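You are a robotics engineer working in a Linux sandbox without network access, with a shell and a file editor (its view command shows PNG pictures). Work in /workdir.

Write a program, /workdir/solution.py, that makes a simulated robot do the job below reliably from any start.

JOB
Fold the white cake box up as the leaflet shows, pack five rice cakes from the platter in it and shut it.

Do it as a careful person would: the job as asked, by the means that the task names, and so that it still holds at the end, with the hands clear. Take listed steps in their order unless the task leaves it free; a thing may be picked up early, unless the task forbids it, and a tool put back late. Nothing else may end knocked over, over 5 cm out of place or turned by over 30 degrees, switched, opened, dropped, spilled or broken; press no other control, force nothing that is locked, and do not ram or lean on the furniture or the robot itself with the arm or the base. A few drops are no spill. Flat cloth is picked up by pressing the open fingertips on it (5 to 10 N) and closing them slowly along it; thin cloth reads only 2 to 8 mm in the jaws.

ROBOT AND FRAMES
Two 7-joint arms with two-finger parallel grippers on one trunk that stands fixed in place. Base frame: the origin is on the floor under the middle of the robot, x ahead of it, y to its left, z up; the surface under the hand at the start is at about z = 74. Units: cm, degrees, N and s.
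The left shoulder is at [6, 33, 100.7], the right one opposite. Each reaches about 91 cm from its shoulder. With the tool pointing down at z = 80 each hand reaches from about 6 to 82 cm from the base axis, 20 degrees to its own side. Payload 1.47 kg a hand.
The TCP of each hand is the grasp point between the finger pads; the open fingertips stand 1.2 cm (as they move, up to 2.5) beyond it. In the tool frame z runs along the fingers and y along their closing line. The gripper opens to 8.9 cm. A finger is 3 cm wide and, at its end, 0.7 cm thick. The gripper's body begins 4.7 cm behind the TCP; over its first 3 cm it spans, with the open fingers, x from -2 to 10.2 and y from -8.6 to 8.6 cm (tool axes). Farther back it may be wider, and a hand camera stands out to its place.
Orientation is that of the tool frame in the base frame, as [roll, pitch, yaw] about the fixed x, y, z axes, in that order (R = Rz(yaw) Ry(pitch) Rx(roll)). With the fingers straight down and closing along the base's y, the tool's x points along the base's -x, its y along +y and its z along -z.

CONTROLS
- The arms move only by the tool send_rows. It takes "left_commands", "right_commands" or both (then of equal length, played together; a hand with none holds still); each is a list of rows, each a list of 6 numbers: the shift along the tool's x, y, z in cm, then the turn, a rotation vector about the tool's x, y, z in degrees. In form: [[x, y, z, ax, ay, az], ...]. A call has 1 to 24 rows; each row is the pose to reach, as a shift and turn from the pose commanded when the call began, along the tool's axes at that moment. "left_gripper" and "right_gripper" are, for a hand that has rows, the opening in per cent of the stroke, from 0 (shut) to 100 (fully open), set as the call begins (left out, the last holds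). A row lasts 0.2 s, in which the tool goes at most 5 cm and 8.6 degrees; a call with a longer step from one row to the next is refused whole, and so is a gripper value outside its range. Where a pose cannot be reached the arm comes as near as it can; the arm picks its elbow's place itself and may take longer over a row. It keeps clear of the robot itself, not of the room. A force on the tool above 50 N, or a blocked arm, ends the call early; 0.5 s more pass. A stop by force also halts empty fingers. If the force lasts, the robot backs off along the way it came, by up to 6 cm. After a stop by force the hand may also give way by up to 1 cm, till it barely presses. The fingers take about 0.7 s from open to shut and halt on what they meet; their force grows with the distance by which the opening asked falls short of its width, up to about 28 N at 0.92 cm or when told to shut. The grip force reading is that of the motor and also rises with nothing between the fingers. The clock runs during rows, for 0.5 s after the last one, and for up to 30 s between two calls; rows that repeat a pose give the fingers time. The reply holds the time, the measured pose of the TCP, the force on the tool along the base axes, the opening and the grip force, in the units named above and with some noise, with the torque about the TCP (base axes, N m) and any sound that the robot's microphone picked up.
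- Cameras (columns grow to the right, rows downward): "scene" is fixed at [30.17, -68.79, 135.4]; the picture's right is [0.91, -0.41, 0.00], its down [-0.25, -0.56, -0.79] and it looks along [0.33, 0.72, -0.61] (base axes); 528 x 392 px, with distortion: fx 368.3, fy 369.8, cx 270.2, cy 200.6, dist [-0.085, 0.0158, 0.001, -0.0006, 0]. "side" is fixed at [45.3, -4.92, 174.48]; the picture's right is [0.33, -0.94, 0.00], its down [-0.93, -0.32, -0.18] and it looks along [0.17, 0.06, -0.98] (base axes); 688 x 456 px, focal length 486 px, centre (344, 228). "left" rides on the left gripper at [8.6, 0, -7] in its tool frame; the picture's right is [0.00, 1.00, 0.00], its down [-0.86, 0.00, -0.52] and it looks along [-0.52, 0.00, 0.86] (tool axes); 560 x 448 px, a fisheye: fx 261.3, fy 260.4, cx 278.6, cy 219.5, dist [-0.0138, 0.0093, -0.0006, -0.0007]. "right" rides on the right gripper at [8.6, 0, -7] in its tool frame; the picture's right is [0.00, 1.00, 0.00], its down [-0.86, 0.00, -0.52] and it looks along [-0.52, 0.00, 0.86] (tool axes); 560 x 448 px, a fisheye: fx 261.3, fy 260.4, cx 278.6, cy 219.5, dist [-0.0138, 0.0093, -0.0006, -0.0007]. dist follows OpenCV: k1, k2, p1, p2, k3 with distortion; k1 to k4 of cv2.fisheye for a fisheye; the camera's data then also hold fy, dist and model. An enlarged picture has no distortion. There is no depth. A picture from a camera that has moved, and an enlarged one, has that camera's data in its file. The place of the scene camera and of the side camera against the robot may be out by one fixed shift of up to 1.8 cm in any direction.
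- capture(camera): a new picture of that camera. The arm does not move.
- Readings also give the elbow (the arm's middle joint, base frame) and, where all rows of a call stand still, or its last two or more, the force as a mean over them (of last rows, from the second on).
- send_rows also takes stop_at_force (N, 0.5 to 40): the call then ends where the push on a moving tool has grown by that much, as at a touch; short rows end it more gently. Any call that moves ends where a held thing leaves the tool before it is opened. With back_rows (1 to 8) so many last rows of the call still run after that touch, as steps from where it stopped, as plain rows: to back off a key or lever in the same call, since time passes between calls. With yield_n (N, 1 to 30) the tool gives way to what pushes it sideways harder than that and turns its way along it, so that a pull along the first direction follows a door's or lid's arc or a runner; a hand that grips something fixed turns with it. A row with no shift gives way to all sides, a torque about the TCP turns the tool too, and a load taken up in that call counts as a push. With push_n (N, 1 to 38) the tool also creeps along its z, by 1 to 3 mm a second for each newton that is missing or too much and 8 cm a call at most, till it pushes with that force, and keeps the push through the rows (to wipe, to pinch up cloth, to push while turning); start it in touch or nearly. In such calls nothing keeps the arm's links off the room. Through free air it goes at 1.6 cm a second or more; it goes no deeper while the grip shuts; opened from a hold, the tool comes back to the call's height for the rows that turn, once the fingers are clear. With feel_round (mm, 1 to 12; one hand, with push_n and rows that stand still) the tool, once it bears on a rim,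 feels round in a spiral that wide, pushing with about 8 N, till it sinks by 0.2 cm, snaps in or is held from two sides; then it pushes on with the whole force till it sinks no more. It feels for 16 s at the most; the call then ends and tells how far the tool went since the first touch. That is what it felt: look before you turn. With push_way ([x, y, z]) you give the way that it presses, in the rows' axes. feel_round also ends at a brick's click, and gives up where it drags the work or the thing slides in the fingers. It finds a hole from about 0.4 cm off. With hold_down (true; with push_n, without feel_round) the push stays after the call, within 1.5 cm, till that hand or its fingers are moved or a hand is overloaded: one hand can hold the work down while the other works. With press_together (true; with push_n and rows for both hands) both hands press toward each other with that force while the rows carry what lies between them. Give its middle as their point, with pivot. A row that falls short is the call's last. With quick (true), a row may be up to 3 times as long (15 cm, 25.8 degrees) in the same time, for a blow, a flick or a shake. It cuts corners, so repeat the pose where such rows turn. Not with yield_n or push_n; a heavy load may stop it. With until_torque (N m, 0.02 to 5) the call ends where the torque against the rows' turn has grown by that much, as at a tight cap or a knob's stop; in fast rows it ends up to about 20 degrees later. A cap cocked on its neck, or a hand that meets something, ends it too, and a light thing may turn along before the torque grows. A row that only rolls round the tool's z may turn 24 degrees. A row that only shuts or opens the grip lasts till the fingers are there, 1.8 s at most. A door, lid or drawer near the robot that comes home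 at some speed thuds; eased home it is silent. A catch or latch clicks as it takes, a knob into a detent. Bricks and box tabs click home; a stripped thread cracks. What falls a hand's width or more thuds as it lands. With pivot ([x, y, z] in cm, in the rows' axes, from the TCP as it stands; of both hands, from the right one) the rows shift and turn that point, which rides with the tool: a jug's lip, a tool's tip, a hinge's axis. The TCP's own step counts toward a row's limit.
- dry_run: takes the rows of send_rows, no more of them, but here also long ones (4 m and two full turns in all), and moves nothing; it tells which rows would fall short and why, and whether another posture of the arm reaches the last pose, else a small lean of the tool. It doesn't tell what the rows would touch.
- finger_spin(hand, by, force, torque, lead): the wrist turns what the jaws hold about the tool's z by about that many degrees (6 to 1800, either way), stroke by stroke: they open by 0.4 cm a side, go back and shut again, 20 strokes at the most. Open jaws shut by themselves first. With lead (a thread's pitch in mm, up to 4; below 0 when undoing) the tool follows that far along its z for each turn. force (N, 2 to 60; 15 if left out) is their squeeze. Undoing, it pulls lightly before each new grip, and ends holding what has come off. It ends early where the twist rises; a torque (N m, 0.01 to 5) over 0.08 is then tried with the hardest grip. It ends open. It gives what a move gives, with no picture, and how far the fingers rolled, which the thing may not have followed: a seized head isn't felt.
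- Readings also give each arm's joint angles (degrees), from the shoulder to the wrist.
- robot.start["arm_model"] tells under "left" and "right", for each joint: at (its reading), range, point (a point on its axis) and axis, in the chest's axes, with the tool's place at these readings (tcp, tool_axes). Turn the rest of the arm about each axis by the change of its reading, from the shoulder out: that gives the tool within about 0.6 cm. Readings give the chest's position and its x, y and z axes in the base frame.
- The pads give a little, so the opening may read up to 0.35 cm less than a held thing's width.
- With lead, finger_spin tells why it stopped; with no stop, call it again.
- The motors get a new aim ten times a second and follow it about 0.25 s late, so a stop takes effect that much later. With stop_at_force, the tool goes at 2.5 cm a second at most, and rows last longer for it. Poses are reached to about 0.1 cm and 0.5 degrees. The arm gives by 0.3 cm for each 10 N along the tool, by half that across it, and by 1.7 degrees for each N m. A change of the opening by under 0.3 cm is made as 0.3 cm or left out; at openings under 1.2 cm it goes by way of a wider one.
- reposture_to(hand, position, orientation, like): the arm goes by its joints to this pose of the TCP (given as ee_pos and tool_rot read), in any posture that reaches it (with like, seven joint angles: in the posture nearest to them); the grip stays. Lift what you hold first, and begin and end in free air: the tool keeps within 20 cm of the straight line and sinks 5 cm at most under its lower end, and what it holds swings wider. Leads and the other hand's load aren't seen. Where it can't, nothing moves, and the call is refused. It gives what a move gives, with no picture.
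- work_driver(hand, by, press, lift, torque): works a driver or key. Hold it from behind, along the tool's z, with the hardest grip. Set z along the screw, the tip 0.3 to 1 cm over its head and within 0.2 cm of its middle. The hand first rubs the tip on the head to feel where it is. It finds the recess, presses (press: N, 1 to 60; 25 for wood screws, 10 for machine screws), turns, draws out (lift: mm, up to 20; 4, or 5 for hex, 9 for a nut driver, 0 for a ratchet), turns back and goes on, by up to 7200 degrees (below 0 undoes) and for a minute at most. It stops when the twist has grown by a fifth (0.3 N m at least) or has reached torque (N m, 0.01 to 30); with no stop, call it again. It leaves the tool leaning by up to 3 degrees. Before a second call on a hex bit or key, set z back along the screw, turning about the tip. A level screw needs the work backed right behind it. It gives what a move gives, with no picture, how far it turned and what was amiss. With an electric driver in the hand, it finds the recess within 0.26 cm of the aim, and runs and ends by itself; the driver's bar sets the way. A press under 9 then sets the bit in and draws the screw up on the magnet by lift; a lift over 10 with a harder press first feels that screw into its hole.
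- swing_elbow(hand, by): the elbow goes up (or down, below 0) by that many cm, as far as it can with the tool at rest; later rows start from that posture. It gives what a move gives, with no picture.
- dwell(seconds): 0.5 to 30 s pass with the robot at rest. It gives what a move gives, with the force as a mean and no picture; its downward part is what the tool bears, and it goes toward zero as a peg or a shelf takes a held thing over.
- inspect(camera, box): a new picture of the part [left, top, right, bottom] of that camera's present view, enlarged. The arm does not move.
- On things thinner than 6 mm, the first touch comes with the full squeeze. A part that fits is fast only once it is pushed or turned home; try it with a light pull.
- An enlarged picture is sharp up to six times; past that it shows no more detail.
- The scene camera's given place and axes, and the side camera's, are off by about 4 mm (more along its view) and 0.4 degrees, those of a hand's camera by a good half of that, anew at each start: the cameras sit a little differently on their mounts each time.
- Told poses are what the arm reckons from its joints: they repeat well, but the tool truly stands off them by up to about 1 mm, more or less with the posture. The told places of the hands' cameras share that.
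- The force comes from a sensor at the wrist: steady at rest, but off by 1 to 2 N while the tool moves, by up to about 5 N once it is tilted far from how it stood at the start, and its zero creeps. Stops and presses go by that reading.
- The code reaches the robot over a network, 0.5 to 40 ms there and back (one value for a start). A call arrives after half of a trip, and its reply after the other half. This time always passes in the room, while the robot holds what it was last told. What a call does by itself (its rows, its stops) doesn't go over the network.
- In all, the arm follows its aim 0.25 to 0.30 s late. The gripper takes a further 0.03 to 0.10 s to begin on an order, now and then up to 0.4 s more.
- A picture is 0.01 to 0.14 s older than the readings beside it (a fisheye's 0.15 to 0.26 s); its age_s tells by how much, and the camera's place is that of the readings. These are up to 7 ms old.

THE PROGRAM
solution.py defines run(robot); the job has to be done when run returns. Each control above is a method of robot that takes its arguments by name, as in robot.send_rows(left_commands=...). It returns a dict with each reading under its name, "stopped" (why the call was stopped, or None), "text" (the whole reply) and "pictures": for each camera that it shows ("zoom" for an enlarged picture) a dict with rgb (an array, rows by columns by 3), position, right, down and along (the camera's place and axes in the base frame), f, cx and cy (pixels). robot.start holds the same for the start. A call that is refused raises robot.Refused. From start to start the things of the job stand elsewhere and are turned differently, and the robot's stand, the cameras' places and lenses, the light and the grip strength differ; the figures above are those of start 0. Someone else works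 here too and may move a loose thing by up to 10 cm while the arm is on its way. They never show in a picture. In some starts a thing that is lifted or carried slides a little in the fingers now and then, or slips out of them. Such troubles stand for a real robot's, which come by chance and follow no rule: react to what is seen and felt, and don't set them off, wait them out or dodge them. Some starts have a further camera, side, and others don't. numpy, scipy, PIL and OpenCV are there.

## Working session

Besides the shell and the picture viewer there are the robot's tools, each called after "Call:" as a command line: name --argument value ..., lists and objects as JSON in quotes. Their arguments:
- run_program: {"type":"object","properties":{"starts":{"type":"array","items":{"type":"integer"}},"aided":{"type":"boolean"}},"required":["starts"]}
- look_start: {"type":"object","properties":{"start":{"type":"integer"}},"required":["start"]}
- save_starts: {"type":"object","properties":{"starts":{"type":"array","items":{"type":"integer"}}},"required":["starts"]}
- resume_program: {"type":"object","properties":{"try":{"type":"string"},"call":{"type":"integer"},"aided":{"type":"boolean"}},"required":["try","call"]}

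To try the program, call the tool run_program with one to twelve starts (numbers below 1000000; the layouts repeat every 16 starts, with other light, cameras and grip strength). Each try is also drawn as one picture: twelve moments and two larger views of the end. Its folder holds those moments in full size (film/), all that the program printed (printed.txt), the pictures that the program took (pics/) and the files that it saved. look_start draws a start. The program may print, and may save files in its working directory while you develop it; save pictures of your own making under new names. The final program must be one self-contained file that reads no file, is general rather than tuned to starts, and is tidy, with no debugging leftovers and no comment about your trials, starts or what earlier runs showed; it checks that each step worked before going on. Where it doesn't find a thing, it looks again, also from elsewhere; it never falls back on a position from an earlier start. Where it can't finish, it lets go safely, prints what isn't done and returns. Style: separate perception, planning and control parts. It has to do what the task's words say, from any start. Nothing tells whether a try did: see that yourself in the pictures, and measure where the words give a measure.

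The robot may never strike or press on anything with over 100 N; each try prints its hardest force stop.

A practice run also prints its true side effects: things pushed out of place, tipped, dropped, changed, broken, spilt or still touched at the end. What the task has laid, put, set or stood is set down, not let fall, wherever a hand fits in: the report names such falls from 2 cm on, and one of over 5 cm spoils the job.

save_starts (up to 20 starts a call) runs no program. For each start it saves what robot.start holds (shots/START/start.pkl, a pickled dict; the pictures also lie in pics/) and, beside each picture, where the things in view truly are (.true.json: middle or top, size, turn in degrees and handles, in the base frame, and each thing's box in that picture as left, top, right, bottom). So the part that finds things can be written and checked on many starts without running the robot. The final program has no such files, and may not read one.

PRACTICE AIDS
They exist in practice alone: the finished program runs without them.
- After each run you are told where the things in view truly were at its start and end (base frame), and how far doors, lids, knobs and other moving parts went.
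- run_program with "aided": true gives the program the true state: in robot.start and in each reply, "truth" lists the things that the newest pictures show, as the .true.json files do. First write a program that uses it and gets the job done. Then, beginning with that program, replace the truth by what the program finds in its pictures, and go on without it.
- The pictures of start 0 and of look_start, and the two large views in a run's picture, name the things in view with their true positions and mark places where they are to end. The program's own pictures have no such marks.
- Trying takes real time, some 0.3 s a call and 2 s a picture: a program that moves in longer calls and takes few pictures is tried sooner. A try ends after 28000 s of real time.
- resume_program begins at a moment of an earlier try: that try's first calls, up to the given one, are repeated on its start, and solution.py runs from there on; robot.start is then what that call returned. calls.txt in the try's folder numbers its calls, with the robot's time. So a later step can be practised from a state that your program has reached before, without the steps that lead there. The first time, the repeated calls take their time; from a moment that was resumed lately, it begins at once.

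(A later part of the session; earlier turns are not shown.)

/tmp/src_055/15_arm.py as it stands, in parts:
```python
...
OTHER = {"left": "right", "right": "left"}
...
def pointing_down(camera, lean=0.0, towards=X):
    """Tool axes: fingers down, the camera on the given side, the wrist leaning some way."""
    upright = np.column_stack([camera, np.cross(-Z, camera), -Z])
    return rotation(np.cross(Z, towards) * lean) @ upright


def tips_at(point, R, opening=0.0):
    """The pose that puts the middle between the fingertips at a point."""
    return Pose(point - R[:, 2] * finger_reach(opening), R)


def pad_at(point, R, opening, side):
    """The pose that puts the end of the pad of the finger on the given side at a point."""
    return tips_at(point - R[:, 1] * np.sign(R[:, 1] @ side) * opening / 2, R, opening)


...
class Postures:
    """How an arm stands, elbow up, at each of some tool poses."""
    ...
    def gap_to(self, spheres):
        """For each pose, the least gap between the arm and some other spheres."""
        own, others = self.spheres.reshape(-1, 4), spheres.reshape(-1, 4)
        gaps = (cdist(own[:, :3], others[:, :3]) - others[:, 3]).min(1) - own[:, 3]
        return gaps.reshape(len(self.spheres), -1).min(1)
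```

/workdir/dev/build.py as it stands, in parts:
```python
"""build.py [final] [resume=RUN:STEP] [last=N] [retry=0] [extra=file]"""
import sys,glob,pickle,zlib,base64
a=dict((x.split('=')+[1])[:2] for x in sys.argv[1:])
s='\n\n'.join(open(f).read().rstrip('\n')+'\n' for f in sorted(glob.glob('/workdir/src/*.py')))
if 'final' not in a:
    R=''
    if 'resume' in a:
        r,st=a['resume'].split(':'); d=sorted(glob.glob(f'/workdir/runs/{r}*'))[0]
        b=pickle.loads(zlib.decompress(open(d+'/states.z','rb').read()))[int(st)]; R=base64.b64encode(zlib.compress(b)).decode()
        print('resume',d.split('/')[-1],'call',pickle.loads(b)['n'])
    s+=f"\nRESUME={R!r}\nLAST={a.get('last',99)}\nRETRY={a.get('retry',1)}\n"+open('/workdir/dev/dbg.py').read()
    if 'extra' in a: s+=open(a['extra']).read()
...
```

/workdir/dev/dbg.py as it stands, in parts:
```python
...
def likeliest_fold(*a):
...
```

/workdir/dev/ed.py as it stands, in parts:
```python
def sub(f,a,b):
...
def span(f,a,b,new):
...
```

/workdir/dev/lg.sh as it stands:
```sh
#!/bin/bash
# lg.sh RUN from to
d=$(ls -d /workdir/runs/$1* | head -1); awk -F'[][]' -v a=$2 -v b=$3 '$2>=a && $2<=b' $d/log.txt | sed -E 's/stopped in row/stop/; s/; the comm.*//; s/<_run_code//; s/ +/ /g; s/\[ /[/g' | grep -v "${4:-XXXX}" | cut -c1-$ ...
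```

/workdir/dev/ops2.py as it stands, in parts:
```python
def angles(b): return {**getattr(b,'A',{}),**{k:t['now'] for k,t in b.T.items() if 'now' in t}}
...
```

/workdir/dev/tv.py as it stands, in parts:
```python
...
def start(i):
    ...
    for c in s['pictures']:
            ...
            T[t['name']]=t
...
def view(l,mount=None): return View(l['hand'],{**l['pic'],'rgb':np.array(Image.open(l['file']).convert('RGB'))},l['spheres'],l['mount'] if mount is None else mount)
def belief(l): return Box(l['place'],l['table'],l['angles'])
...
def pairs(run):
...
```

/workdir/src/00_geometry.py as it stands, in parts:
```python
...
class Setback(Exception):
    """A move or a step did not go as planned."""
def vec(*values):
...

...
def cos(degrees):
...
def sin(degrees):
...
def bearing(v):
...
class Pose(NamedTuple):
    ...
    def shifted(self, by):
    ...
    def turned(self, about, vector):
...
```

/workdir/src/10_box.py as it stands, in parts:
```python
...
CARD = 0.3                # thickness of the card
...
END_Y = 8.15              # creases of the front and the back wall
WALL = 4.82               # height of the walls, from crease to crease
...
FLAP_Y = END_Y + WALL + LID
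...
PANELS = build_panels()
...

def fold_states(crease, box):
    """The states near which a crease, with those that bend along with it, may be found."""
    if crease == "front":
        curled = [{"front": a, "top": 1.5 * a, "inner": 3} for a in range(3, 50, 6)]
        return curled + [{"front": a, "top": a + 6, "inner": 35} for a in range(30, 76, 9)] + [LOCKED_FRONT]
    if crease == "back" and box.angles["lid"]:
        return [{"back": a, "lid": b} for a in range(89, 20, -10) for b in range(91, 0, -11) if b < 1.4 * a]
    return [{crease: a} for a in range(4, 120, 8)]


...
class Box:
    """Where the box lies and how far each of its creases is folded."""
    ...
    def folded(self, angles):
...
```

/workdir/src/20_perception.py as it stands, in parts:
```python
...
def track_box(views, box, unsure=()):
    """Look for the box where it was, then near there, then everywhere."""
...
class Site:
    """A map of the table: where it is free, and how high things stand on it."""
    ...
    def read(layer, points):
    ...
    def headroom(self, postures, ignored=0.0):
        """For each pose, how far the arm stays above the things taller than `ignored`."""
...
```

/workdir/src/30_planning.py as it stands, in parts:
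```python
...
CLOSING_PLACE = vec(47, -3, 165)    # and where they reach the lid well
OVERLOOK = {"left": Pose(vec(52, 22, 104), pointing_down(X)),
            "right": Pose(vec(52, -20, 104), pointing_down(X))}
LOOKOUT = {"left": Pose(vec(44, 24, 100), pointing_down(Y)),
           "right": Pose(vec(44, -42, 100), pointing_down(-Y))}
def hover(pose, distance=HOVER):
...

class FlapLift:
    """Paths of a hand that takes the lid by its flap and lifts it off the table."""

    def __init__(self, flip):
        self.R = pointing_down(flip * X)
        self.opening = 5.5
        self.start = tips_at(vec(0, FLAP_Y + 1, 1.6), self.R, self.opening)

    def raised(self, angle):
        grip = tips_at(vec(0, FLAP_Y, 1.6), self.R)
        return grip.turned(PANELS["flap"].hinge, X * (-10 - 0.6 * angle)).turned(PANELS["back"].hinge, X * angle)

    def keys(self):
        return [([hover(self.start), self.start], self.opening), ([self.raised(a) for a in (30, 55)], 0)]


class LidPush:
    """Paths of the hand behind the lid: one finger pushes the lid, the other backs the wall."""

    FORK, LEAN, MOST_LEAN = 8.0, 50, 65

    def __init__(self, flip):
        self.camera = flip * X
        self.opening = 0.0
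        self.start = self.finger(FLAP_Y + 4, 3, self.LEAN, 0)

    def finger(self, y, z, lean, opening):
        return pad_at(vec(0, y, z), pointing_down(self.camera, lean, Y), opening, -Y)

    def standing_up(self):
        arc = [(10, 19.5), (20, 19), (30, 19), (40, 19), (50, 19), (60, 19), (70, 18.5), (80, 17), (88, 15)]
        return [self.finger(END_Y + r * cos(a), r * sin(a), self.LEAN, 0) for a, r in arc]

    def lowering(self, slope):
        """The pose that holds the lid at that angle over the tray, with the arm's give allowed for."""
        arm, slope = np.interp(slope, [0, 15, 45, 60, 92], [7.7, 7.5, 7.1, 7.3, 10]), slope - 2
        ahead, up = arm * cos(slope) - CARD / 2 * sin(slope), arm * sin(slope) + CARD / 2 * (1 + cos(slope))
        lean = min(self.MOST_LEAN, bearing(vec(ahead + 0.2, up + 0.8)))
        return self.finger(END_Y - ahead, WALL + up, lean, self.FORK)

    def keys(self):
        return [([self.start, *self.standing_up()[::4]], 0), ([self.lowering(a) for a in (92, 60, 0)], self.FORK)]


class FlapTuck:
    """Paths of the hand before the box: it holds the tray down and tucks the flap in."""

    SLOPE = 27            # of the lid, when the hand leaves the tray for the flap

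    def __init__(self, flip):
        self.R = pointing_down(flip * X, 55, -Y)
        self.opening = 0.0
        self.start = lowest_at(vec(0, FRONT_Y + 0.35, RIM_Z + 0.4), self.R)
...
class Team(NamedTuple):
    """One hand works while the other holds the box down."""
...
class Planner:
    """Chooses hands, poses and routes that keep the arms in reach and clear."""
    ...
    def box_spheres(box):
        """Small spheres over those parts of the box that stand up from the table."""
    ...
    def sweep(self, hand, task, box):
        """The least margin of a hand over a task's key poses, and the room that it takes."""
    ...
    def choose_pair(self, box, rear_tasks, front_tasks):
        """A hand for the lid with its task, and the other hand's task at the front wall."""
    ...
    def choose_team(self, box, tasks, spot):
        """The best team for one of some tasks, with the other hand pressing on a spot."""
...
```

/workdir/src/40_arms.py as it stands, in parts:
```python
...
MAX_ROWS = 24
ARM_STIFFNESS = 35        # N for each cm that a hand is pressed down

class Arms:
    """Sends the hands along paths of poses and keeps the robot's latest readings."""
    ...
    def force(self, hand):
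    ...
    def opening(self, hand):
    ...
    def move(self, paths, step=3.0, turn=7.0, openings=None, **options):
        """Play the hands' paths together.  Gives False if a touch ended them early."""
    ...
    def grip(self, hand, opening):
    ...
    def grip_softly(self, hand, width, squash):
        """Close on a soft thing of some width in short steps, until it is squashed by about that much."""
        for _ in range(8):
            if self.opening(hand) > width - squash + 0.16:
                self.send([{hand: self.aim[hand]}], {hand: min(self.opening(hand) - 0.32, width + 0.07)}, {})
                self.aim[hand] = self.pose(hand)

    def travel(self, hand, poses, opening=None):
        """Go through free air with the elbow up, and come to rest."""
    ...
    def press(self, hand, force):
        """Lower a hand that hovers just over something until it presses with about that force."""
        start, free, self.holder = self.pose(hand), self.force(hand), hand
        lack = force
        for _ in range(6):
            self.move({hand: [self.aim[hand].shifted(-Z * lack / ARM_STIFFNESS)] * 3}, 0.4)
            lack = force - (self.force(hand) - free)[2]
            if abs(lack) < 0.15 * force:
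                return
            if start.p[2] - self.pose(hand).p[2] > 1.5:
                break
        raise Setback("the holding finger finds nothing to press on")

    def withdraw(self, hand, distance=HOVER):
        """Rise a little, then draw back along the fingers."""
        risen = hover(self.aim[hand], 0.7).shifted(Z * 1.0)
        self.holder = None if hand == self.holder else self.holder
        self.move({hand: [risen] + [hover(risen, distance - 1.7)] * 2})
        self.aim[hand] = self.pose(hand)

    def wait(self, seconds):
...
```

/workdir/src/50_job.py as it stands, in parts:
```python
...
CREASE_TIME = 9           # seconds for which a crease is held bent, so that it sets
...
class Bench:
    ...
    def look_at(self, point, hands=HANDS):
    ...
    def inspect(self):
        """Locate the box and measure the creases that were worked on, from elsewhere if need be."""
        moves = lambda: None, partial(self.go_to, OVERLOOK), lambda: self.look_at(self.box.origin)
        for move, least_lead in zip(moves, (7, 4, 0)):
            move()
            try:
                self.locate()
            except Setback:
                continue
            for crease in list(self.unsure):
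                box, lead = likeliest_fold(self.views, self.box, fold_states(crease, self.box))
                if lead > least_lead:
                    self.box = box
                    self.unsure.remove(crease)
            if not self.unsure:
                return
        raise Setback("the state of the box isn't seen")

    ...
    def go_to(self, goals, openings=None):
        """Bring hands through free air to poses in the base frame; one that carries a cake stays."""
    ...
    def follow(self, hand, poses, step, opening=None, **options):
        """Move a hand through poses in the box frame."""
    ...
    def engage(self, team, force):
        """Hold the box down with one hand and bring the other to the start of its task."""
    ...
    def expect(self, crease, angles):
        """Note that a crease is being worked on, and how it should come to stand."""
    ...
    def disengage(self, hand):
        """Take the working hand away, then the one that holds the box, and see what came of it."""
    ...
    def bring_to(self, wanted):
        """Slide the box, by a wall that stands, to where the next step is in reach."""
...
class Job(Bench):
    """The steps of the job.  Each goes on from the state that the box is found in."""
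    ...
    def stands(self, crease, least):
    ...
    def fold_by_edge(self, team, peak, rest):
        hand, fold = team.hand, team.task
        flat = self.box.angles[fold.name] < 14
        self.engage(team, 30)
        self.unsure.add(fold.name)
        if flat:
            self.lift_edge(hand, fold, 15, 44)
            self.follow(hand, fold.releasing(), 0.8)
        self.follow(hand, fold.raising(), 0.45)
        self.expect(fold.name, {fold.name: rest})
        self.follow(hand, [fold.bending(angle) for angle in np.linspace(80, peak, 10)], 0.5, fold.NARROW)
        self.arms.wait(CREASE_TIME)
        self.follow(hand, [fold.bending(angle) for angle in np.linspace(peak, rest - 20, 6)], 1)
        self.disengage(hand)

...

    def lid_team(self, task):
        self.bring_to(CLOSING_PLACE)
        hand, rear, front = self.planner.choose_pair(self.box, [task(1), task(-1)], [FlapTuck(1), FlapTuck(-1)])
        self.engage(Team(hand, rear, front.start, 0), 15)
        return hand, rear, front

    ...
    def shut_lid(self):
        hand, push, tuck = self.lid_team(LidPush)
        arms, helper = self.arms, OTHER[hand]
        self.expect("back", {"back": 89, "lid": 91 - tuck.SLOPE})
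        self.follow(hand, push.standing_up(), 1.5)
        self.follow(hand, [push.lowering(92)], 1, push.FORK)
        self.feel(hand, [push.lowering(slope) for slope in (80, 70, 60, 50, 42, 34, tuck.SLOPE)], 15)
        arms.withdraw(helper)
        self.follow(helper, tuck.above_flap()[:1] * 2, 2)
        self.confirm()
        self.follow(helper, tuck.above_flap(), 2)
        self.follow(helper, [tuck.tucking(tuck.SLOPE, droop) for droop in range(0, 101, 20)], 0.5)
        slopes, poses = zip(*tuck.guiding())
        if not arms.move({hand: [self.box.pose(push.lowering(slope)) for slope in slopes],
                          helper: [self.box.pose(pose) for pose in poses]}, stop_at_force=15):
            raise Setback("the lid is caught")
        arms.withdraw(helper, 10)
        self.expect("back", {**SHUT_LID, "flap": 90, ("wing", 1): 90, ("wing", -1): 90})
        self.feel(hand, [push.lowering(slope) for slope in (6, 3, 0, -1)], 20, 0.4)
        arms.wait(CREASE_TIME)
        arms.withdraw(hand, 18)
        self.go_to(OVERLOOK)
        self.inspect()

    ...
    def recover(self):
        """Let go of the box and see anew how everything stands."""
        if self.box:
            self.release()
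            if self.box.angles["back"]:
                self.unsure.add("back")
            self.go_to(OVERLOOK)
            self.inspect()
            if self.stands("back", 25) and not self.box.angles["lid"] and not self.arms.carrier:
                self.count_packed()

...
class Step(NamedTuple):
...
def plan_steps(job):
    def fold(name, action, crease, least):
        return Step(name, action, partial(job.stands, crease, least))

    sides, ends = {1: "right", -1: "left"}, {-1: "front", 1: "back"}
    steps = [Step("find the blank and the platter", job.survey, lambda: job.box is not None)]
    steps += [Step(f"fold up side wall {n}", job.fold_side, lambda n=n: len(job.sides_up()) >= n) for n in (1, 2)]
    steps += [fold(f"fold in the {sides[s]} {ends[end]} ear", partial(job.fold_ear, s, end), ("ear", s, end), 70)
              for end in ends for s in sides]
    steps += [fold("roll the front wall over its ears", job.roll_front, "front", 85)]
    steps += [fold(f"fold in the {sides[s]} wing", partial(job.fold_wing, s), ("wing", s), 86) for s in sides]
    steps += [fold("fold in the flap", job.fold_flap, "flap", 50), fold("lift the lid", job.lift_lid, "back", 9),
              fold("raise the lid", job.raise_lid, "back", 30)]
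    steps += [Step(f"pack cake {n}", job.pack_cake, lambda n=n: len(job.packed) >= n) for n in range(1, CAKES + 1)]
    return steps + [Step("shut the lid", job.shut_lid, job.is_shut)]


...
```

```bash
cd /workdir && cat dev/ed.py && cat src/00_geometry.py src/15_arm.py
```

```text
def sub(f,a,b):
    f={'G':'00_geometry','B':'10_box','M':'15_arm','P':'20_perception','L':'30_planning','A':'40_arms','J':'50_job'}.get(f,f); f=f'/workdir/src/{f}.py' if '/' not in f else f
    s=open(f).read(); assert s.count(a)==1,(f,a,s.count(a)); open(f,'w').write(s.replace(a,b))
def span(f,a,b,new):
    f={'G':'00_geometry','B':'10_box','M':'15_arm','P':'20_perception','L':'30_planning','A':'40_arms','J':'50_job'}.get(f,f); f=f'/workdir/src/{f}.py' if '/' not in f else f
    s=open(f).read(); assert s.count(a)==1,(f,a,s.count(a)); i=s.index(a); j=s.index(b,i+len(a)) if b else len(s); open(f,'w').write(s[:i]+new+s[j:])
"""Fold a one-piece cake box, pack five rice cakes from the platter in it and shut it.

The file has five parts: geometry, the models of the box and the arms, perception,
planning and control.  Lengths are in cm, angles in degrees and forces in N.
"""
import contextlib
import itertools
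import re
from functools import cached_property, partial
from typing import NamedTuple

import cv2
import numpy as np
from scipy import ndimage, signal, stats
from scipy.optimize import least_squares
from scipy.spatial.distance import cdist
from scipy.spatial.transform import Rotation

# ======================================================================================
# Geometry
# ======================================================================================

X, Y, Z = np.eye(3)


class Setback(Exception):
    """A move or a step did not go as planned."""


def vec(*values):
    return np.array(values, float)


def norm(v):
    return np.linalg.norm(v, axis=-1)


def unit(v):
    return v / norm(v)[..., None]


def cos(degrees):
    return np.cos(np.radians(degrees))


def sin(degrees):
    return np.sin(np.radians(degrees))


def bearing(v):
    return np.degrees(np.arctan2(v[1], v[0]))


def heading(degrees):
    return vec(cos(degrees), sin(degrees), 0)


def wrap(degrees):
    return (degrees + 180) % 360 - 180


def rotation(vector):
    """The matrix of a rotation vector given in degrees."""
    return cv2.Rodrigues(np.radians(vector).astype(float))[0]


def rotation_vector(matrix):
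    return Rotation.from_matrix(matrix).as_rotvec(degrees=True)


def along_polygon(corners, step):
    """Points at most `step` apart round a closed polygon."""
    sides = zip(corners, np.roll(corners, -1, 0))
    return np.vstack([np.linspace(a, b, int(norm(b - a) / step) + 1, endpoint=False) for a, b in sides])


class Pose(NamedTuple):
    p: np.ndarray
    R: np.ndarray

    def shifted(self, by):
        return Pose(self.p + by, self.R)

    def turned(self, about, vector):
        turn = rotation(vector)
        return Pose(about + turn @ (self.p - about), turn @ self.R)


# ======================================================================================
# Model of the arms
# ======================================================================================

HANDS = ("left", "right")
OTHER = {"left": "right", "right": "left"}
SHOULDER = {"left": vec(6, 33, 100.7), "right": vec(6, -33, 100.7)}
UPPER_ARM, FOREARM, WRIST_OFFSET, HAND_LENGTH = 29.77, 35.12, 7.6, 24.7
STROKE = 8.9              # widest opening of the gripper
FINGER_WIDTH, FINGER_THICKNESS = 3.0, 0.62


def finger_reach(opening):
    """How far the fingertips stand beyond the TCP."""
    return float(np.interp(opening, [0, 1.5, 3, 4.5, 6, 7.5, 8.9], [2.43, 2.52, 2.5, 2.37, 2.13, 1.77, 1.27]))


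def pointing_down(camera, lean=0.0, towards=X):
    """Tool axes: fingers down, the camera on the given side, the wrist leaning some way."""
    upright = np.column_stack([camera, np.cross(-Z, camera), -Z])
    return rotation(np.cross(Z, towards) * lean) @ upright


def tips_at(point, R, opening=0.0):
    """The pose that puts the middle between the fingertips at a point."""
    return Pose(point - R[:, 2] * finger_reach(opening), R)


def pad_at(point, R, opening, side):
    """The pose that puts the end of the pad of the finger on the given side at a point."""
    return tips_at(point - R[:, 1] * np.sign(R[:, 1] @ side) * opening / 2, R, opening)


def lowest_at(point, R):
    """The pose that puts the lowest part of the shut fingertips at a point."""
    corner = vec(FINGER_WIDTH / 2, FINGER_THICKNESS, 0) * np.sign(np.round(R[2], 2))
    return tips_at(point + R @ corner, R)


def hand_spheres(opening):
    """Spheres (x, y, z, radius) that fill the gripper and its camera, in the tool frame."""
    tip, half = finger_reach(opening), opening / 2
    one_side = [(x, half + 0.31, tip - z, 0.6) for z in (0.6, 1.9, 3.3) for x in (-1, 1)]
    one_side += [(0, half + 1, tip - 2.8, 1), (0, 2.6 + 0.44 * opening, tip - 4.6, 1.1),
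                 (0, 4 + 0.38 * opening, tip - 6.4, 1.2), (0, 2.6, -7.4, 2.8), (0, 2, -10, 3.4),
                 (0, 1.8, -13, 3.7), (-4.2, 2.2, -10, 2.1)]
    return np.vstack([one_side, np.multiply(one_side, (1, -1, 1, 1)), [(8.8, 0, -7.9, 2.2), (5, 0, -11, 2)]])


class Postures:
    """How an arm stands, elbow up, at each of some tool poses."""

    def __init__(self, hand, poses, opening=0.0):
        p, R = np.array([pose.p for pose in poses]), np.array([pose.R for pose in poses])
        shoulder, fingers, camera = SHOULDER[hand], R[:, :, 2], R[:, :, 0]

        def dot(a, b):
            return np.sum(a * b, -1, keepdims=True)

        top = p - HAND_LENGTH * fingers
        forearm = unit(top - shoulder)
        for _ in range(4):
            outward = unit(forearm - fingers * dot(forearm, fingers))
            wrist = top - WRIST_OFFSET * outward
            stretch = norm(wrist - shoulder)[:, None]
            line = (wrist - shoulder) / stretch
            up = unit(Z - line * line[:, 2:])
            span = np.minimum(stretch, UPPER_ARM + FOREARM - 0.1)
            foot = (span ** 2 + UPPER_ARM ** 2 - FOREARM ** 2) / (2 * span)
            self.elbow = shoulder + line * foot + up * np.sqrt(np.maximum(UPPER_ARM ** 2 - foot ** 2, 0))
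            chord = unit(wrist - self.elbow)
            forearm = 0.975 * chord - 0.221 * np.cross(np.cross(line, up), chord)
        self.roll = np.degrees(np.arctan2(-dot(np.cross(outward, camera), fingers), dot(outward, camera)))[:, 0]
        self.stretch = stretch[:, 0]
        self.ease = np.minimum((64.5 - self.stretch) * 0.7, (170 - abs(self.roll)) / 8)

        def limb(a, b, count, radius):
            centres = np.linspace(a, b, count, axis=1)
            return np.concatenate([centres, np.full((len(p), count, 1), radius)], -1)

        gripper = np.tile(hand_spheres(opening), (len(p), 1, 1))
        gripper[..., :3] = p[:, None] + gripper[..., :3] @ R.transpose(0, 2, 1)
        self.spheres = np.concatenate([gripper, limb(top, p - 15 * fingers, 4, 4.5), limb(wrist, top, 3, 5),
                                       limb(wrist - 34.25 * forearm, wrist, 10, 5)], 1)

    def gap_to(self, spheres):
        """For each pose, the least gap between the arm and some other spheres."""
        own, others = self.spheres.reshape(-1, 4), spheres.reshape(-1, 4)
        gaps = (cdist(own[:, :3], others[:, :3]) - others[:, 3]).min(1) - own[:, 3]
        return gaps.reshape(len(self.spheres), -1).min(1)
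```

```bash
cd /workdir && cat > dev/e1.py <<'E'
exec(open('/workdir/dev/ed.py').read())
span('L','class FlapLift:','class LidPush:','''class FlapLift:
    """Paths of a hand that takes the lid by its flap and draws it up, taut, so that the back wall follows."""

    PULL, PEAK = 0.5, 55

    def __init__(self, flip, back, lid):
        R = pointing_down(flip * X)
        self.opening, self.rest = 5.5, vec(back, lid)
        self.start = self.carried(tips_at(vec(0, FLAP_Y + 1, 1.6), R, self.opening), back, lid)
        self.grip = tips_at(vec(0, FLAP_Y, 1.6), R).turned(PANELS["flap"].hinge, X * -10)

    @staticmethod
    def carried(pose, back, lid):
        """A pose at the flat lid's flap, carried along with the creases and kept fairly upright."""
        for crease, angle in (("flap", -0.6 * (back + lid)), ("lid", lid), ("back", back)):
            pose = pose.turned(PANELS[crease].hinge, X * angle)
        return pose

    def gripping(self):
        return self.carried(self.grip, *self.rest)

    def lifting(self):
        taut = self.grip.shifted(Y * self.PULL)
        return [self.carried(taut, *angles) for angles in np.linspace(self.rest, (self.PEAK, 0), 12)[1:]]

    def easing(self):
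        return [self.carried(self.grip, back, 0) for back in range(self.PEAK - 5, 29, -5)]

    def keys(self):
        return [([hover(self.start), self.start], self.opening), (self.lifting()[::5], 0)]


''')
sub('L','(40, 19), (50, 19), (60, 19), (70, 18.5), (80, 17), (88, 15)]','(40, 18.7), (50, 18.2), (60, 17.7), (70, 17), (80, 16), (88, 15)]')
span('J','    def lid_team(self, task):','        self.expect("back", {"back": 89, "lid": 91 - tuck.SLOPE})','''    def lid_team(self, tasks):
        self.bring_to(CLOSING_PLACE)
        return self.planner.choose_team(self.box.folded({"back": 89, "lid": 0}), tasks, (0, -1))

    def lift_lid(self):
        team = self.lid_team([FlapLift(flip, self.box.angles["back"], self.box.angles["lid"]) for flip in (1, -1)])
        hand, lift = team.hand, team.task
        self.engage(team, 20)
        self.follow(hand, [lift.gripping()] * 3, 0.5, 0)
        if self.arms.opening(hand) < CARD / 2:
            raise Setback("the flap isn't between the fingers")
        self.expect("back", {"back": 16})
        self.follow(hand, lift.lifting(), 0.6)
        self.arms.wait(6)
        self.follow(hand, lift.easing(), 1.2)
        self.arms.grip(hand, 3)
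        self.disengage(hand)

    def raise_lid(self):
        team = self.lid_team([LidPush(1), LidPush(-1)])
        hand, push = team.hand, team.task
        self.engage(team, 20)
        self.expect("back", {"back": 36})
        self.follow(hand, push.standing_up(), 1.5)
        self.arms.wait(CREASE_TIME)
        self.follow(hand, push.standing_up()[:1:-1], 1.5)
        self.disengage(hand)

    def shut_lid(self):
        self.bring_to(CLOSING_PLACE)
        hand, push, tuck = self.planner.choose_pair(self.box, [LidPush(1), LidPush(-1)], [FlapTuck(1), FlapTuck(-1)])
        arms, helper = self.arms, OTHER[hand]
        self.engage(Team(hand, push, tuck.start, 0), 15)
''')
sub('J','if self.stands("back", 25) and not self.box.angles["lid"] and not self.arms.carrier:','if self.stands("back", 25) and not self.stands("lid", 25) and not self.arms.carrier:')
sub('J','''            if self.box.angles["back"]:
                self.unsure''','''            if self.stands("back", 5):
                self.unsure''')
sub('J','fold("raise the lid", job.raise_lid, "back", 30)','fold("raise the lid", job.raise_lid, "back", 27)')
span('B','    if crease == "back" and box.angles["lid"]:','    return [{crease: a}','''    if crease == "back":
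        return [{"back": a, "lid": b} for a in range(89, 0, -12) for b in range(91, 0, -11)]
''')
sub('B','def fold_states(crease, box):','def fold_states(crease):')
sub('J','fold_states(crease, self.box)','fold_states(crease)')
span('A','        lack = force\n        for _ in range(6):','    def withdraw(','''        lack = force
        for _ in range(6):
            self.move({hand: [self.aim[hand].shifted(-Z * lack / ARM_STIFFNESS)] * 3}, 0.4)
            lack = force - (self.force(hand) - free)[2]
            if lack < 0.17 * force or start.p[2] - self.pose(hand).p[2] > 1.5:
                break
        if lack > 0.4 * force:
            raise Setback("the holding finger finds nothing to press on")

''')
sub('A','ARM_STIFFNESS = 35 ','ARM_STIFFNESS = 30 ')
sub('A','''                self.aim[hand] = self.pose(hand)

    def travel''','''                self.wait(0.5)
                self.aim[hand] = self.pose(hand)

    def travel''')
sub('J','self.engage(team, 30)\n        self.unsure.add(fold.name)','self.engage(team, 29)\n        self.unsure.add(fold.name)')
E
python3 dev/e1.py && cat > dev/t8.py <<'E'
exec(open('/workdir/dev/tv.py').read())
for run,ns in (('059_start2',(378,400,424,450,585)),('059_start0',(362,385,409,540)),('059_start3',(336,359,378)),('059_start5',(436,460)),('059_start7',(478,501))):
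    P=pairs(run)
    for n in ns:
        a,b=min(P,key=lambda p:abs(p[1]['n']-n)); V=[view(a),view(b)]; t=time.time()
        box=track_box(V,belief(a),{'back'}).box
        r,lead=likeliest_fold(V,box,fold_states('back'))
        print(run,b['n'],'back %.0f lid %.0f lead %.0f'%(r.angles['back'],r.angles['lid'],lead),'true',b['tang']['back'],b['tang']['lid'],'%.1fs'%(time.time()-t))
E
python3 dev/t8.py
```

```text
059_start2 378 back 4 lid 12 lead 73 true -0.0 21.8 3.8s
059_start2 400 back 4 lid 33 lead 41 true -0.0 35.5 4.1s
059_start2 424 back 22 lid 12 lead 4 true -0.0 38.3 3.7s
059_start2 450 back 4 lid 41 lead 4 true 1.9 38.3 3.1s
059_start2 585 back 11 lid 46 lead 15 true 4.7 53.7 4.1s
059_start0 362 back 17 lid -2 lead 40 true -0.0 -0.8 3.9s
059_start0 385 back 34 lid 2 lead 31 true -0.0 -1.0 3.9s
059_start0 409 back 32 lid 3 lead 6 true 35.8 -1.0 3.2s
059_start0 540 back 88 lid 94 lead 210 true 89.0 91.6 3.9s
059_start3 336 back 18 lid -3 lead 33 true -0.0 -0.8 3.8s
059_start3 359 back 38 lid 0 lead 31 true -0.0 -0.0 3.8s
059_start3 378 back 38 lid 0 lead 41 true 38.3 -0.0 4.0s
059_start5 436 back 16 lid 0 lead 76 true -0.0 -0.7 5.9s
059_start5 460 back 38 lid 0 lead 35 true -0.0 -0.0 5.7s
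059_start7 478 back 16 lid 0 lead 83 true -0.0 -0.7 6.1s
059_start7 501 back 35 lid 0 lead 5 true -0.0 -1.0 6.3s
```

```bash
cd /workdir && python3 dev/build.py resume=059_start2:11 last=13
```

```text
resume 059_start2 call 355
```

Call:
resume_program --try "059_start2" --call 355 --aided true

```text
start 2: the program ran to its end; ended at 792 s after 49 calls; force stops 0; side effects: none; picture: runs/061_start2/film.png
truly, at the start (base frame, cm): white cake box middle [42.6, 0.2, 74.1], turned -85.0 degrees; rice cake middle [50.0, 35.7, 76.1], turned 47.0 degrees; white cake box inside top [42.7, 0.2, 74.3], turned -85.0 degrees; rice cake middle [42.2, 33.6, 76.1], turned 114.0 degrees; rice cake middle [54.5, 29.0, 76.1], turned -20.0 degrees; rice cake middle [41.8, 25.5, 76.1], turned -179.0 degrees; rice cake middle [49.4, 22.6, 76.1], turned -112.0 degrees; white cake box back wall middle [53.1, 1.1, 74.1], turned to 0.0 degrees (shut 90.0, open 0.0); white cake box right side middle [43.5, -10.9, 74.1], turned to -0.0 degrees (shut 90.0, open 0.0); white cake box right back ear middle [54.0, -9.9, 74.1], turned to 0.0 degrees (shut 90.0, open 0.0); white cake box left side middle [41.6, 11.2, 74.1], turned to -0.0 degrees (shut 90.0, open 0.0); white cake box front wall middle [32.0, -0.8, 74.1], turned to -0.0 degrees (shut 90.0, open 0.0); white cake box left back ear middle [52.1, 12.1, 74.1], turned to 0.0 degrees (shut 90.0, open 0.0); white cake box wall top middle [29.3, -1.0, 74.1], turned to -0.0 degrees (shut 90.0, open 0.0); white cake box right front ear middle [32.8, -11.8, 74.1], turned to -0.0 degrees (shut 90.0, open 0.0); white cake box lid middle [63.1, 2.0, 74.1], turned to 0.0 degrees (shut 90.0, open 0.0)
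truly, at the end (base frame, cm): white cake box middle [47.9, -3.9, 74.1], turned 165.0 degrees; rice cake middle [50.0, 35.7, 76.1], turned 47.0 degrees; white cake box inside top [47.9, -4.0, 74.3], turned 165.0 degrees; rice cake middle [42.2, 33.6, 76.1], turned 114.0 degrees; rice cake middle [54.5, 29.0, 76.1], turned -20.0 degrees; rice cake middle [41.8, 25.5, 76.1], turned -179.0 degrees; rice cake middle [49.4, 22.6, 76.1], turned -112.0 degrees; white cake box lid flap middle [41.8, -26.9, 88.3], turned to 61.1 degrees (shut 90.0, open 0.0); white cake box left lid wing middle [51.3, -22.6, 83.4], turned to 94.4 degrees (shut 90.0, open 0.0); white cake box lid middle [43.3, -21.3, 81.7], turned to -0.4 degrees (shut 90.0, open 0.0); white cake box right lid wing middle [35.6, -18.4, 83.4], turned to 91.0 degrees (shut 90.0, open 0.0); white cake box left back ear middle [51.7, -13.1, 76.6], turned to 87.3 degrees (shut 90.0, open 0.0); white cake box back wall middle [45.3, -13.6, 75.6], turned to 37.6 degrees (shut 90.0, open 0.0); platter middle [47.6, 29.3, 74.5], turned 160.0 degrees; white cake box wall top middle [49.9, 3.7, 79.0], turned to 80.9 degrees (shut 90.0, open 0.0); white cake box left side middle [56.3, -6.1, 76.6], turned to 88.7 degrees (shut 90.0, open 0.0)
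truly, parts that move: white cake box back wall turns from 90 (shut) to 0 (open) degrees: 0 at the start, 0 to 82.7 on the way, 37.6 at the end; white cake box right side turns from 90 (shut) to 0 (open) degrees: -0 at the start, -0 to 89.1 on the way, 89 at the end; white cake box right back ear turns from 90 (shut) to 0 (open) degrees: 0 at the start, 0 to 87.9 on the way, 87.9 at the end; white cake box left side turns from 90 (shut) to 0 (open) degrees: -0 at the start, -0 to 88.7 on the way, 88.7 at the end; white cake box front wall turns from 90 (shut) to 0 (open) degrees: -0 at the start, -0 to 89.5 on the way, 89.5 at the end; white cake box left back ear turns from 90 (shut) to 0 (open) degrees: 0 at the start, 0 to 87.4 on the way, 87.3 at the end; white cake box wall top turns from 90 (shut) to 0 (open) degrees: -0 at the start, -0 to 80.9 on the way, 80.9 at the end; white cake box right front ear turns from 90 (shut) to 0 (open) degrees: -0 at the start, -0 to 89.6 on the way, 89.6 at the end
calls 404 real 72 s clicks 2 front=90 top=81 inner=98 back=38 flap=61 s+=89 w+=91 e++=88 e+-=90 s-=89 w-=94 e-+=87 e--=90
```

```bash
cd /workdir && W=170 bash dev/lg.sh 061 355 430 "press<\|route\|descend"; python3 dev/build.py resume=059_start2:12 last=13
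```

```text
[355] === step 11 lift the lid
[355] team right 3.8
[356] travel<go_to l p[-0.12 -0.97 10.13] F[-0.2 0.3 0.2] w0.0/22.6 top=81 inner=98 flap=65 s+=89 w+=91 e++=88 s-=89 w-=94 e-+=87 e--=90 
[357] travel<go_to r p[0.05 29.29 10.82] F[0.1 0.8 0. ] w5.52/0.0 
[359] look moved 0.17 0.72/91 [47.74 -3.52 164.44] err [-0.1 -0.1 -0.6] true [47.8, -3.4, 74.2] 165.0 tilt 0
[366] look moved 0.12 0.74/81 [47.8 -3.63 164.45] err [-0.1 -0.2 -0.6] true [47.9, -3.4, 74.1] 165.0 tilt 0
[369] lift_lid r p[-0.02 29.04 3.92] F[-0.1 3.2 0.1] w0.27/25.1 H15 flap=80 
[370] lift_lid r p[0.08 25.73 14.04] F[0. -3.8 -3.8] w0.27/25.1 H14 lid=10 flap=59 
[371] lift_lid r p[-0.02 19.17 20.41] F[0.4 -1.5 -4.9] w0.27/25.1 H13 flap=44 
[372] wait<lift_lid l p[-0.24 -0.59 2.71] F[0.4 3.7 13.6] w0.0/22.4 r p[-0.03 19.19 20.41] F[0.2 -1.8 -5.2] w0.27/24.9 
[373] lift_lid r p[-0.17 25.55 14.15] F[-1.2 4.1 1.8] w0.33/24.8 H14 lid=4 flap=61 
[374] grip<lift_lid r p[-0.16 25.57 14.17] F[-0. 0.9 0.1] w3.0/0.4 H14 lid=1 
[375] withdraw<disengage r p[-0.06 25.12 21.04] F[0.1 0.8 -0.3] w3.0/0.1 H14 
[376] withdraw<disengage l p[0.14 -1.12 8.7 ] F[-0.2 0.1 -0.1] w0.0/22.2 
[378] look moved 0.41 0.76/65 [47.87 -4.03 164.48] err [-0. -0.1 -0.5] true [47.9, -3.9, 74.1] 165.0 tilt 0
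[378] fold back=20 lid=-3 clear 39 true 
[378] === done 11 err [-0. -0.1 -0.5] true [47.9, -3.9, 74.1] 165.0 tilt 0 belief front=91 top=78 inner=98 back=20 lid=-3 flap=63 s+=89 w+=92 e++=87 e+-=88 s-=89 w-=95 e-
[378] === step 12 raise the lid
[378] team right -1.2
[379] travel<go_to l p[2.15 -2.79 9.84] F[-0.4 0.5 0.1] w0.0/22.2 
[380] travel<go_to r p[-0.01 39.46 8.99] F[-0.2 0.5 0. ] w0.0/22.5 
[382] look moved 0.07 0.71/79 [47.87 -3.98 164.56] err [-0. -0.1 -0.4] true [47.9, -3.9, 74.1] 165.0 tilt 0
[389] look moved 0.12 0.72/48 [47.88 -4.08 164.64] err [-0.1 -0.2 -0.4] true [48.0, -3.9, 74.1] 165.0 tilt 0
[392] raise_lid r p[0.23 13.81 17.4 ] F[0.2 1.3 -0.5] w0.0/23.0 H17 back=71 lid=10 
[393] raise_lid r p[0.16 10.55 16.62] F[0.2 1.3 0.1] w0.0/22.7 H17 back=83 
[394] wait<raise_lid l p[-0.23 -0.69 3.08] F[3.1 -1.8 17.1] w0.0/21.8 r p[0.15 10.58 16.62] F[-0.3 1.2 0. ] w0.0/23.2 
[395] raise_lid r p[0.13 26.46 11.06] F[-0.2 0.5 -0.3] w0.0/22.8 H16 lid=0 
[396] withdraw<disengage r p[0.14 31.06 15.9 ] F[0.1 0.4 -0.5] w0.0/22.5 H17 
[397] withdraw<disengage l p[1.9 -2.74 8.43] F[-0.4 0.8 0.1] w0.0/22.7 
[399] look moved 0.16 0.66/46 [47.92 -4. 165.05] err [0. -0.1 0.1] true [47.9, -3.9, 74.1] 165.0 tilt 0
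[399] fold back=95 lid=82 clear 4 true back=83
[400] travel<go_to l p[2.68 -26.11 30.04] F[-0.2 0.6 0.1] w0.0/22.6 back=38 
[402] travel<go_to r p[-8.04 14.32 30.01] F[0.2 0.7 -0.5] w0.0/22.5 
[404] look moved 0.23 0.71/57 [47.87 -3.81 164.91] err [-0. 0.1 -0.1] true [47.9, -3.9, 74.1] 165.0 tilt 0
[404] fold back=36 clear 31 true back=38
[404] === done 12 err [-0. 0.1 -0.1] true [47.9, -3.9, 74.1] 165.0 tilt 0 belief front=91 top=78 inner=98 back=36 flap=67 s+=90 w+=90 e++=86 e+-=87 s-=89 w-=96 e-+=85 e--
resume 059_start2 call 378
```

```bash
cd /workdir && cat > dev/t9.py <<'E'
import glob,pickle,zlib,sys
for f in sorted(glob.glob('/workdir/src/[0123]*.py')): exec(open(f).read())
np.set_printoptions(suppress=True,linewidth=200,precision=2)
def load(run,st):
    s=pickle.loads(pickle.loads(zlib.decompress(open(glob.glob(f'/workdir/runs/{run}*')[0]+'/states.z','rb').read()))[st])
    site=Site.__new__(Site); site.__dict__.update(s['site']); return Planner(site),Box(*s['box'])
if __name__=='__main__':
  for run in ('059_start2','059_start0'):
    P,b=load(run,12); b=b.folded({'back':89,'lid':0})
    for fl in (1,-1):
        t=LidPush(fl); print(run,fl,'sweep %.1f'%P.sweep('right',t,b)[0])
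        for poses,op in t.keys():
            e=Postures('right',[b.pose(p) for p in poses],op); print('  ease',e.ease,'head',P.site.headroom(e))
    T=P.choose_team(b,[LidPush(1),LidPush(-1)],(0,-1)); d=Postures('left',[b.pose(T.hold)])
    print(T.hand,T.margin,T.hold.R[:,2],T.hold.R[:,0],'walls',d.gap_to(P.box_spheres(b)),'room',d.gap_to(P.sweep(T.hand,T.task,b)[1]))
E
python3 dev/t9.py
```

```text
059_start2 1 sweep 2.8
  ease [6.96 6.77 3.89 3.07] head [ 2.85  3.24 13.79 14.84]
  ease [6.35 6.71 3.7 ] head [6.47 3.42 7.27]
059_start2 -1 sweep 3.9
  ease [13.04 13.23 16.11 16.93] head [ 2.85  3.24 13.79 14.84]
  ease [13.65 13.29 16.3 ] head [6.47 3.42 7.27]
right -1.2061666685638135 [-0.32  0.32 -0.89] [-0.79  0.43  0.44] walls [1.32] room [-0.47]
059_start0 1 sweep 2.8
  ease [6.94 6.75 3.87 3.06] head [ 2.85  3.24 13.79 14.84]
  ease [6.34 6.7  3.74] head [6.47 3.42 7.27]
059_start0 -1 sweep 3.9
  ease [13.06 13.25 16.13 16.94] head [ 2.85  3.24 13.79 14.84]
  ease [13.66 13.3  16.26] head [6.47 3.42 7.27]
right -1.2051393956541363 [-0.32  0.32 -0.89] [-0.79  0.43  0.44] walls [1.33] room [-0.47]
```

```bash
cd /workdir && cat > dev/e2.py <<'E'
exec(open('/workdir/dev/ed.py').read())
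span('L','class LidPush:','class FlapTuck:','''class LidPush:
    """Paths of a finger that gets behind the lid and pushes it upright."""

    LEAN = 50

    def __init__(self, flip):
        self.camera = flip * X
        self.opening = 0.0
        self.start = self.finger(FLAP_Y + 4, 3, self.LEAN, 0)

    def finger(self, y, z, lean, opening):
        return pad_at(vec(0, y, z), pointing_down(self.camera, lean, Y), opening, -Y)

    def standing_up(self):
        arc = [(10, 19.5), (20, 19), (30, 19), (40, 18.7), (50, 18.2), (60, 17.7), (70, 17), (80, 16), (88, 15)]
        return [self.finger(END_Y + r * cos(a), r * sin(a), self.LEAN, 0) for a, r in arc]

    def keys(self):
        return [([self.start, *self.standing_up()[::4]], 0)]


class LidFork(LidPush):
    """And of the open jaws that go on from there: one finger lowers the lid, the other backs the wall."""

    FORK, MOST_LEAN = 8.0, 65

    def lowering(self, slope):
        """The pose that holds the lid at that angle over the tray, with the arm's give allowed for."""
        arm, slope = np.interp(slope, [0, 15, 45, 60, 92], [7.7, 7.5, 7.1, 7.3, 10]), slope - 2
        ahead, up = arm * cos(slope) - CARD / 2 * sin(slope), arm * sin(slope) + CARD / 2 * (1 + cos(slope))
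        lean = min(self.MOST_LEAN, bearing(vec(ahead + 0.2, up + 0.8)))
        return self.finger(END_Y - ahead, WALL + up, lean, self.FORK)

    def keys(self):
        return super().keys() + [([self.lowering(a) for a in (92, 60, 0)], self.FORK)]


''')
sub('J','self.planner.choose_pair(self.box, [LidPush(1), LidPush(-1)]','self.planner.choose_pair(self.box, [LidFork(1), LidFork(-1)]')
sub('J','''        moves = lambda: None, partial(self.go_to, OVERLOOK), lambda: self.look_at(self.box.origin)
        for move, least_lead in zip(moves, (7, 4, 0)):
            move()
''','''        moves = [partial(self.go_to, OVERLOOK), partial(self.look_at, self.box.origin), partial(self.go_to, LOOKOUT)]
        if "back" not in self.unsure:     # the lid shows well only from afar
            moves.insert(0, lambda: None)
        for move, least_lead in zip(moves, (7, 4, 0)):
            move()
''')
sub('J','''        arms.withdraw(hand, 18)
        self.go_to(OVERLOOK)
''','''        arms.withdraw(hand, 18)
''')
E
python3 dev/e2.py; python3 dev/t9.py | tail -1
cat > dev/xa.py <<'E'

_af=FlapTuck.above_flap; _sl=Job.shut_lid; CNT=[0]
def sl(self):
    CNT[0]+=1; _sl(self)
Job.shut_lid=sl
_wd=Arms.withdraw
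def wd(self,hand,*a):
    if CNT[0]==1 and sys._getframe(1).f_code.co_name=='shut_lid':
        self.wait(9); raise Setback('TEST abort')
    _wd(self,hand,*a)
Arms.withdraw=wd
E
cat > dev/xb.py <<'E'

_tk=FlapTuck.tucking; _sl=Job.shut_lid; CNT=[0]
def sl(self):
    CNT[0]+=1; _sl(self)
Job.shut_lid=sl
def tk(self,*a):
    return _tk(self,*a).shifted(vec(0,-5,2)*(CNT[0]==1))
FlapTuck.tucking=tk
E
python3 dev/build.py resume=059_start0:18 extra=dev/xa.py
```

```text
right 3.8206489756097772 [ 0.  0. -1.] [-1.  0.  0.] walls [1.51] room [3.91]
resume 059_start0 call 505
```

Call:
resume_program --try "059_start0" --call 505 --aided true

```text
start 0: the program ran to its end; ended at 1025 s after 61 calls; force stops 0; side effects: none; picture: runs/062_start0/film.png
truly, at the start (base frame, cm): white cake box middle [65.1, -12.0, 74.1], turned 126.0 degrees; rice cake middle [62.5, 15.6, 76.1], turned -145.0 degrees; white cake box inside top [64.9, -12.1, 74.3], turned 126.0 degrees; rice cake middle [70.6, 16.1, 76.1], turned -78.0 degrees; rice cake middle [59.5, 23.1, 76.1], turned 148.0 degrees; rice cake middle [72.6, 24.0, 76.1], turned -11.0 degrees; rice cake middle [65.8, 28.3, 76.1], turned 56.0 degrees; white cake box right back ear middle [50.0, -9.3, 74.1], turned to 0.0 degrees (shut 90.0, open 0.0); white cake box right lid wing middle [42.2, -16.2, 74.1], turned to 0.0 degrees (shut 90.0, open 0.0); white cake box back wall middle [56.5, -18.2, 74.1], turned to -0.0 degrees (shut 90.0, open 0.0); white cake box right side middle [58.6, -3.1, 74.1], turned to -0.0 degrees (shut 90.0, open 0.0); white cake box lid middle [48.3, -24.1, 74.1], turned to 0.0 degrees (shut 90.0, open 0.0); platter middle [66.2, 21.4, 74.5], turned -32.0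 degrees; white cake box lid flap middle [40.6, -29.8, 74.1], turned to 0.0 degrees (shut 90.0, open 0.0); white cake box left back ear middle [63.0, -27.1, 74.1], turned to 0.0 degrees (shut 90.0, open 0.0); white cake box right front ear middle [67.3, 3.2, 74.1], turned to -0.0 degrees (shut 90.0, open 0.0)
truly, at the end (base frame, cm): white cake box middle [48.2, -2.3, 74.1], turned 165.0 degrees; rice cake middle [51.4, -7.0, 75.4], turned 148.0 degrees; white cake box inside top [48.2, -2.5, 74.3], turned 165.0 degrees; rice cake middle [43.5, -4.8, 75.4], turned -145.0 degrees; rice cake middle [53.3, -0.8, 75.4], turned 41.0 degrees; rice cake middle [44.8, 1.6, 75.4], turned -78.0 degrees; rice cake middle [48.3, -3.0, 75.4], turned -10.0 degrees; white cake box left back ear middle [51.9, -11.4, 76.6], turned to 89.5 degrees (shut 90.0, open 0.0); white cake box back wall middle [46.1, -10.2, 76.6], turned to 89.4 degrees (shut 90.0, open 0.0); white cake box wall top middle [50.3, 5.3, 79.0], turned to 83.2 degrees (shut 90.0, open 0.0); white cake box lid middle [48.1, -2.8, 78.9], turned to 91.2 degrees (shut 90.0, open 0.0); white cake box left lid wing middle [55.9, -4.7, 77.0], turned to 95.1 degrees (shut 90.0, open 0.0); white cake box left side middle [56.6, -4.6, 76.6], turned to 89.2 degrees (shut 90.0, open 0.0); white cake box front wall middle [50.4, 5.6, 76.6], turned to 89.4 degrees (shut 90.0, open 0.0); white cake box right front ear middle [44.8, 6.8, 76.6], turned to 89.6 degrees (shut 90.0, open 0.0); white cake box inner wall middle [50.2, 4.9, 76.7], turned to 95.9 degrees (shut 90.0, open 0.0)
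truly, parts that move: white cake box right back ear turns from 90 (shut) to 0 (open) degrees: 0 at the start, -14.2 to 148.8 on the way, 89.5 at the end; white cake box right lid wing turns from 90 (shut) to 0 (open) degrees: 0 at the start, 0 to 151.5 on the way, 89.9 at the end; white cake box back wall turns from 90 (shut) to 0 (open) degrees: -0 at the start, -0.1 to 90.5 on the way, 89.4 at the end; white cake box right side turns from 90 (shut) to 0 (open) degrees: -0 at the start, -0 to 141.4 on the way, 89.3 at the end; white cake box lid turns from 90 (shut) to 0 (open) degrees: 0 at the start, -1.1 to 91.2 on the way, 91.2 at the end; white cake box lid flap turns from 90 (shut) to 0 (open) degrees: 0 at the start, 0 to 110.1 on the way, 88.9 at the end; white cake box left back ear turns from 90 (shut) to 0 (open) degrees: 0 at the start, -10.3 to 146.1 on the way, 89.5 at the end; white cake box right front ear turns from 90 (shut) to 0 (open) degrees: -0 at the start, -14.2 to 148.6 on the way, 89.6 at the end
shut the lid: TEST abort
calls 566 real 84 s clicks 2 front=89 top=83 inner=96 back=89 lid=91 flap=89 s+=89 w+=90 e++=90 e+-=90 s-=89 w-=95 e-+=90 e--=90
```

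```bash
cd /workdir && W=150 bash dev/lg.sh 062 520 630 "press<\|route\|descend\|travel"; python3 dev/build.py resume=059_start0:18 extra=dev/xb.py
```

```text
[520] shut_lid<sl r p[-0.06 13.73 17.46] F[0.4 -0.1 0.8] w0.0/22.6 H12 lid=5 w+=90 w-=95 
[521] shut_lid<sl r p[-0.01 10.51 16.6 ] F[0.7 0.2 0.9] w0.0/22.4 H13 
[522] shut_lid<sl r p[-0.03 11.41 12.15] F[0.9 -0. 1. ] w8.04/0.5 H12 back=87 
[523] feel<shut_lid r p[0.02 5.81 7.62] F[0.7 1. 1.6] w8.04/0.1 H12 back=90 lid=62 e++=90 
[524] wait<wd l p[-0.14 -9.13 6.74] F[2.4 -4.4 12.1] w0.0/20.2 r p[-0.01 5.84 7.61] F[0.1 0.8 1.4] w8.04/0.5 
[524] SETBACK TEST abort 
[525] withdraw<wd r p[-0.01 9.51 14.46] F[0.5 -0.4 0.7] w8.04/0.1 H12 lid=45 
[526] withdraw<wd l p[0.11 -14.88 11.15] F[-0.9 -3.7 -1.1] w0.0/19.9 back=71 
[531] look moved 0.25 0.70/21 [48.17 -2.79 163.88] err [0.1 0.1 -0.1] true [48.1, -2.9, 74.1] 164.0 tilt 0
[531] fold back=47 lid=36 clear 24 true back=48 lid=34
[535] look moved 0.20 0.61/40 [48.15 -2.69 164.39] err [0. 0.2 0.4] true [48.1, -2.9, 74.1] 164.0 tilt 0
[543] look moved 0.11 0.61/38 [48.15 -2.78 164.3 ] err [0.1 0.1 0.3] true [48.1, -2.9, 74.1] 164.0 tilt 0
[546] shut_lid<sl r p[0.02 13.74 17.44] F[0.5 -0.4 0.6] w0.0/22.9 H12 
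[547] shut_lid<sl r p[0.06 10.44 16.6 ] F[0.7 -0.2 0.7] w0.0/22.9 H11 lid=40 
[548] shut_lid<sl r p[0.08 11.34 12.11] F[1.5 -0.4 1.3] w8.0/0.1 H12 
[549] feel<shut_lid r p[0.04 6. 7.67] F[1.5 5.2 4.4] w8.15/3.4 H11 back=90 lid=62 e++=90 
[550] withdraw<wd l p[0.04 -13.06 9.84] F[-1.4 -3.9 -1.6] w0.0/20.0 e-+=90 !! stop 3 (right hand): the held thing left the tool
[551] withdraw<wd l p[0.02 -14.08 10.55] F[-1. -4.1 -1.3] w0.0/20.2 
[552] shut_lid<sl l p[0.07 -17.29 13.92] F[-1.1 -3.9 -1.2] w0.0/20.2 
[554] look moved 0.51 0.60/14 [48.21 -2.35 164.77] err [0. 0.3 0.8] true [48.2, -2.6, 74.1] 164.0 tilt 0
[555] shut_lid<sl l p[0.05 -10.21 14.87] F[-1.2 -4.2 -1.4] w0.0/20.1 
[556] shut_lid<sl l p[-0.02 -7.69 10.47] F[-2.2 -7. -1.1] w0.0/20.6 back=86 lid=66 flap=105 
[557] shut_lid<sl l p[0.04 -9.44 7.22] F[-1.2 -3.7 -1.2] w0.0/20.2 r p[-0. 4.88 6.73] F[0.4 0.7 2.2] w8.0/0.6 back=90 lid=80 flap=96 
[558] withdraw<wd l p[0.07 -16.86 13.37] F[-1.4 -3.6 -1.4] w0.0/20.2 
[559] feel<shut_lid r p[0.07 4.52 6.09] F[1.5 -0. 2.2] w8.0/0.2 lid=90 flap=90 
[560] wait<shut_lid l p[0.07 -16.87 13.37] F[-1.2 -3.6 -1.4] w0.0/20.0 r p[0.07 4.5 6.11] F[0.3 -0. 1.2] w8.0/0.6 
[561] withdraw<wd r p[0.06 6.03 24.01] F[0.5 -0.6 0.2] w8.0/0.1 
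[566] look moved 0.23 0.69/24 [48.28 -2.25 164.24] err [0.1 0.1 -0.8] true [48.2, -2.3, 74.1] 165.0 tilt 0
[566] fold back=89 lid=92 clear 190 true back=89 lid=91
[566] === done 18 err [0.1 0.1 -0.8] true [48.2, -2.3, 74.1] 165.0 tilt 0 belief front=91 top=80 inner=96 back=89 lid=92 flap=90 s+=98 w+=90 e++=85 e+
resume 059_start0 call 505
```

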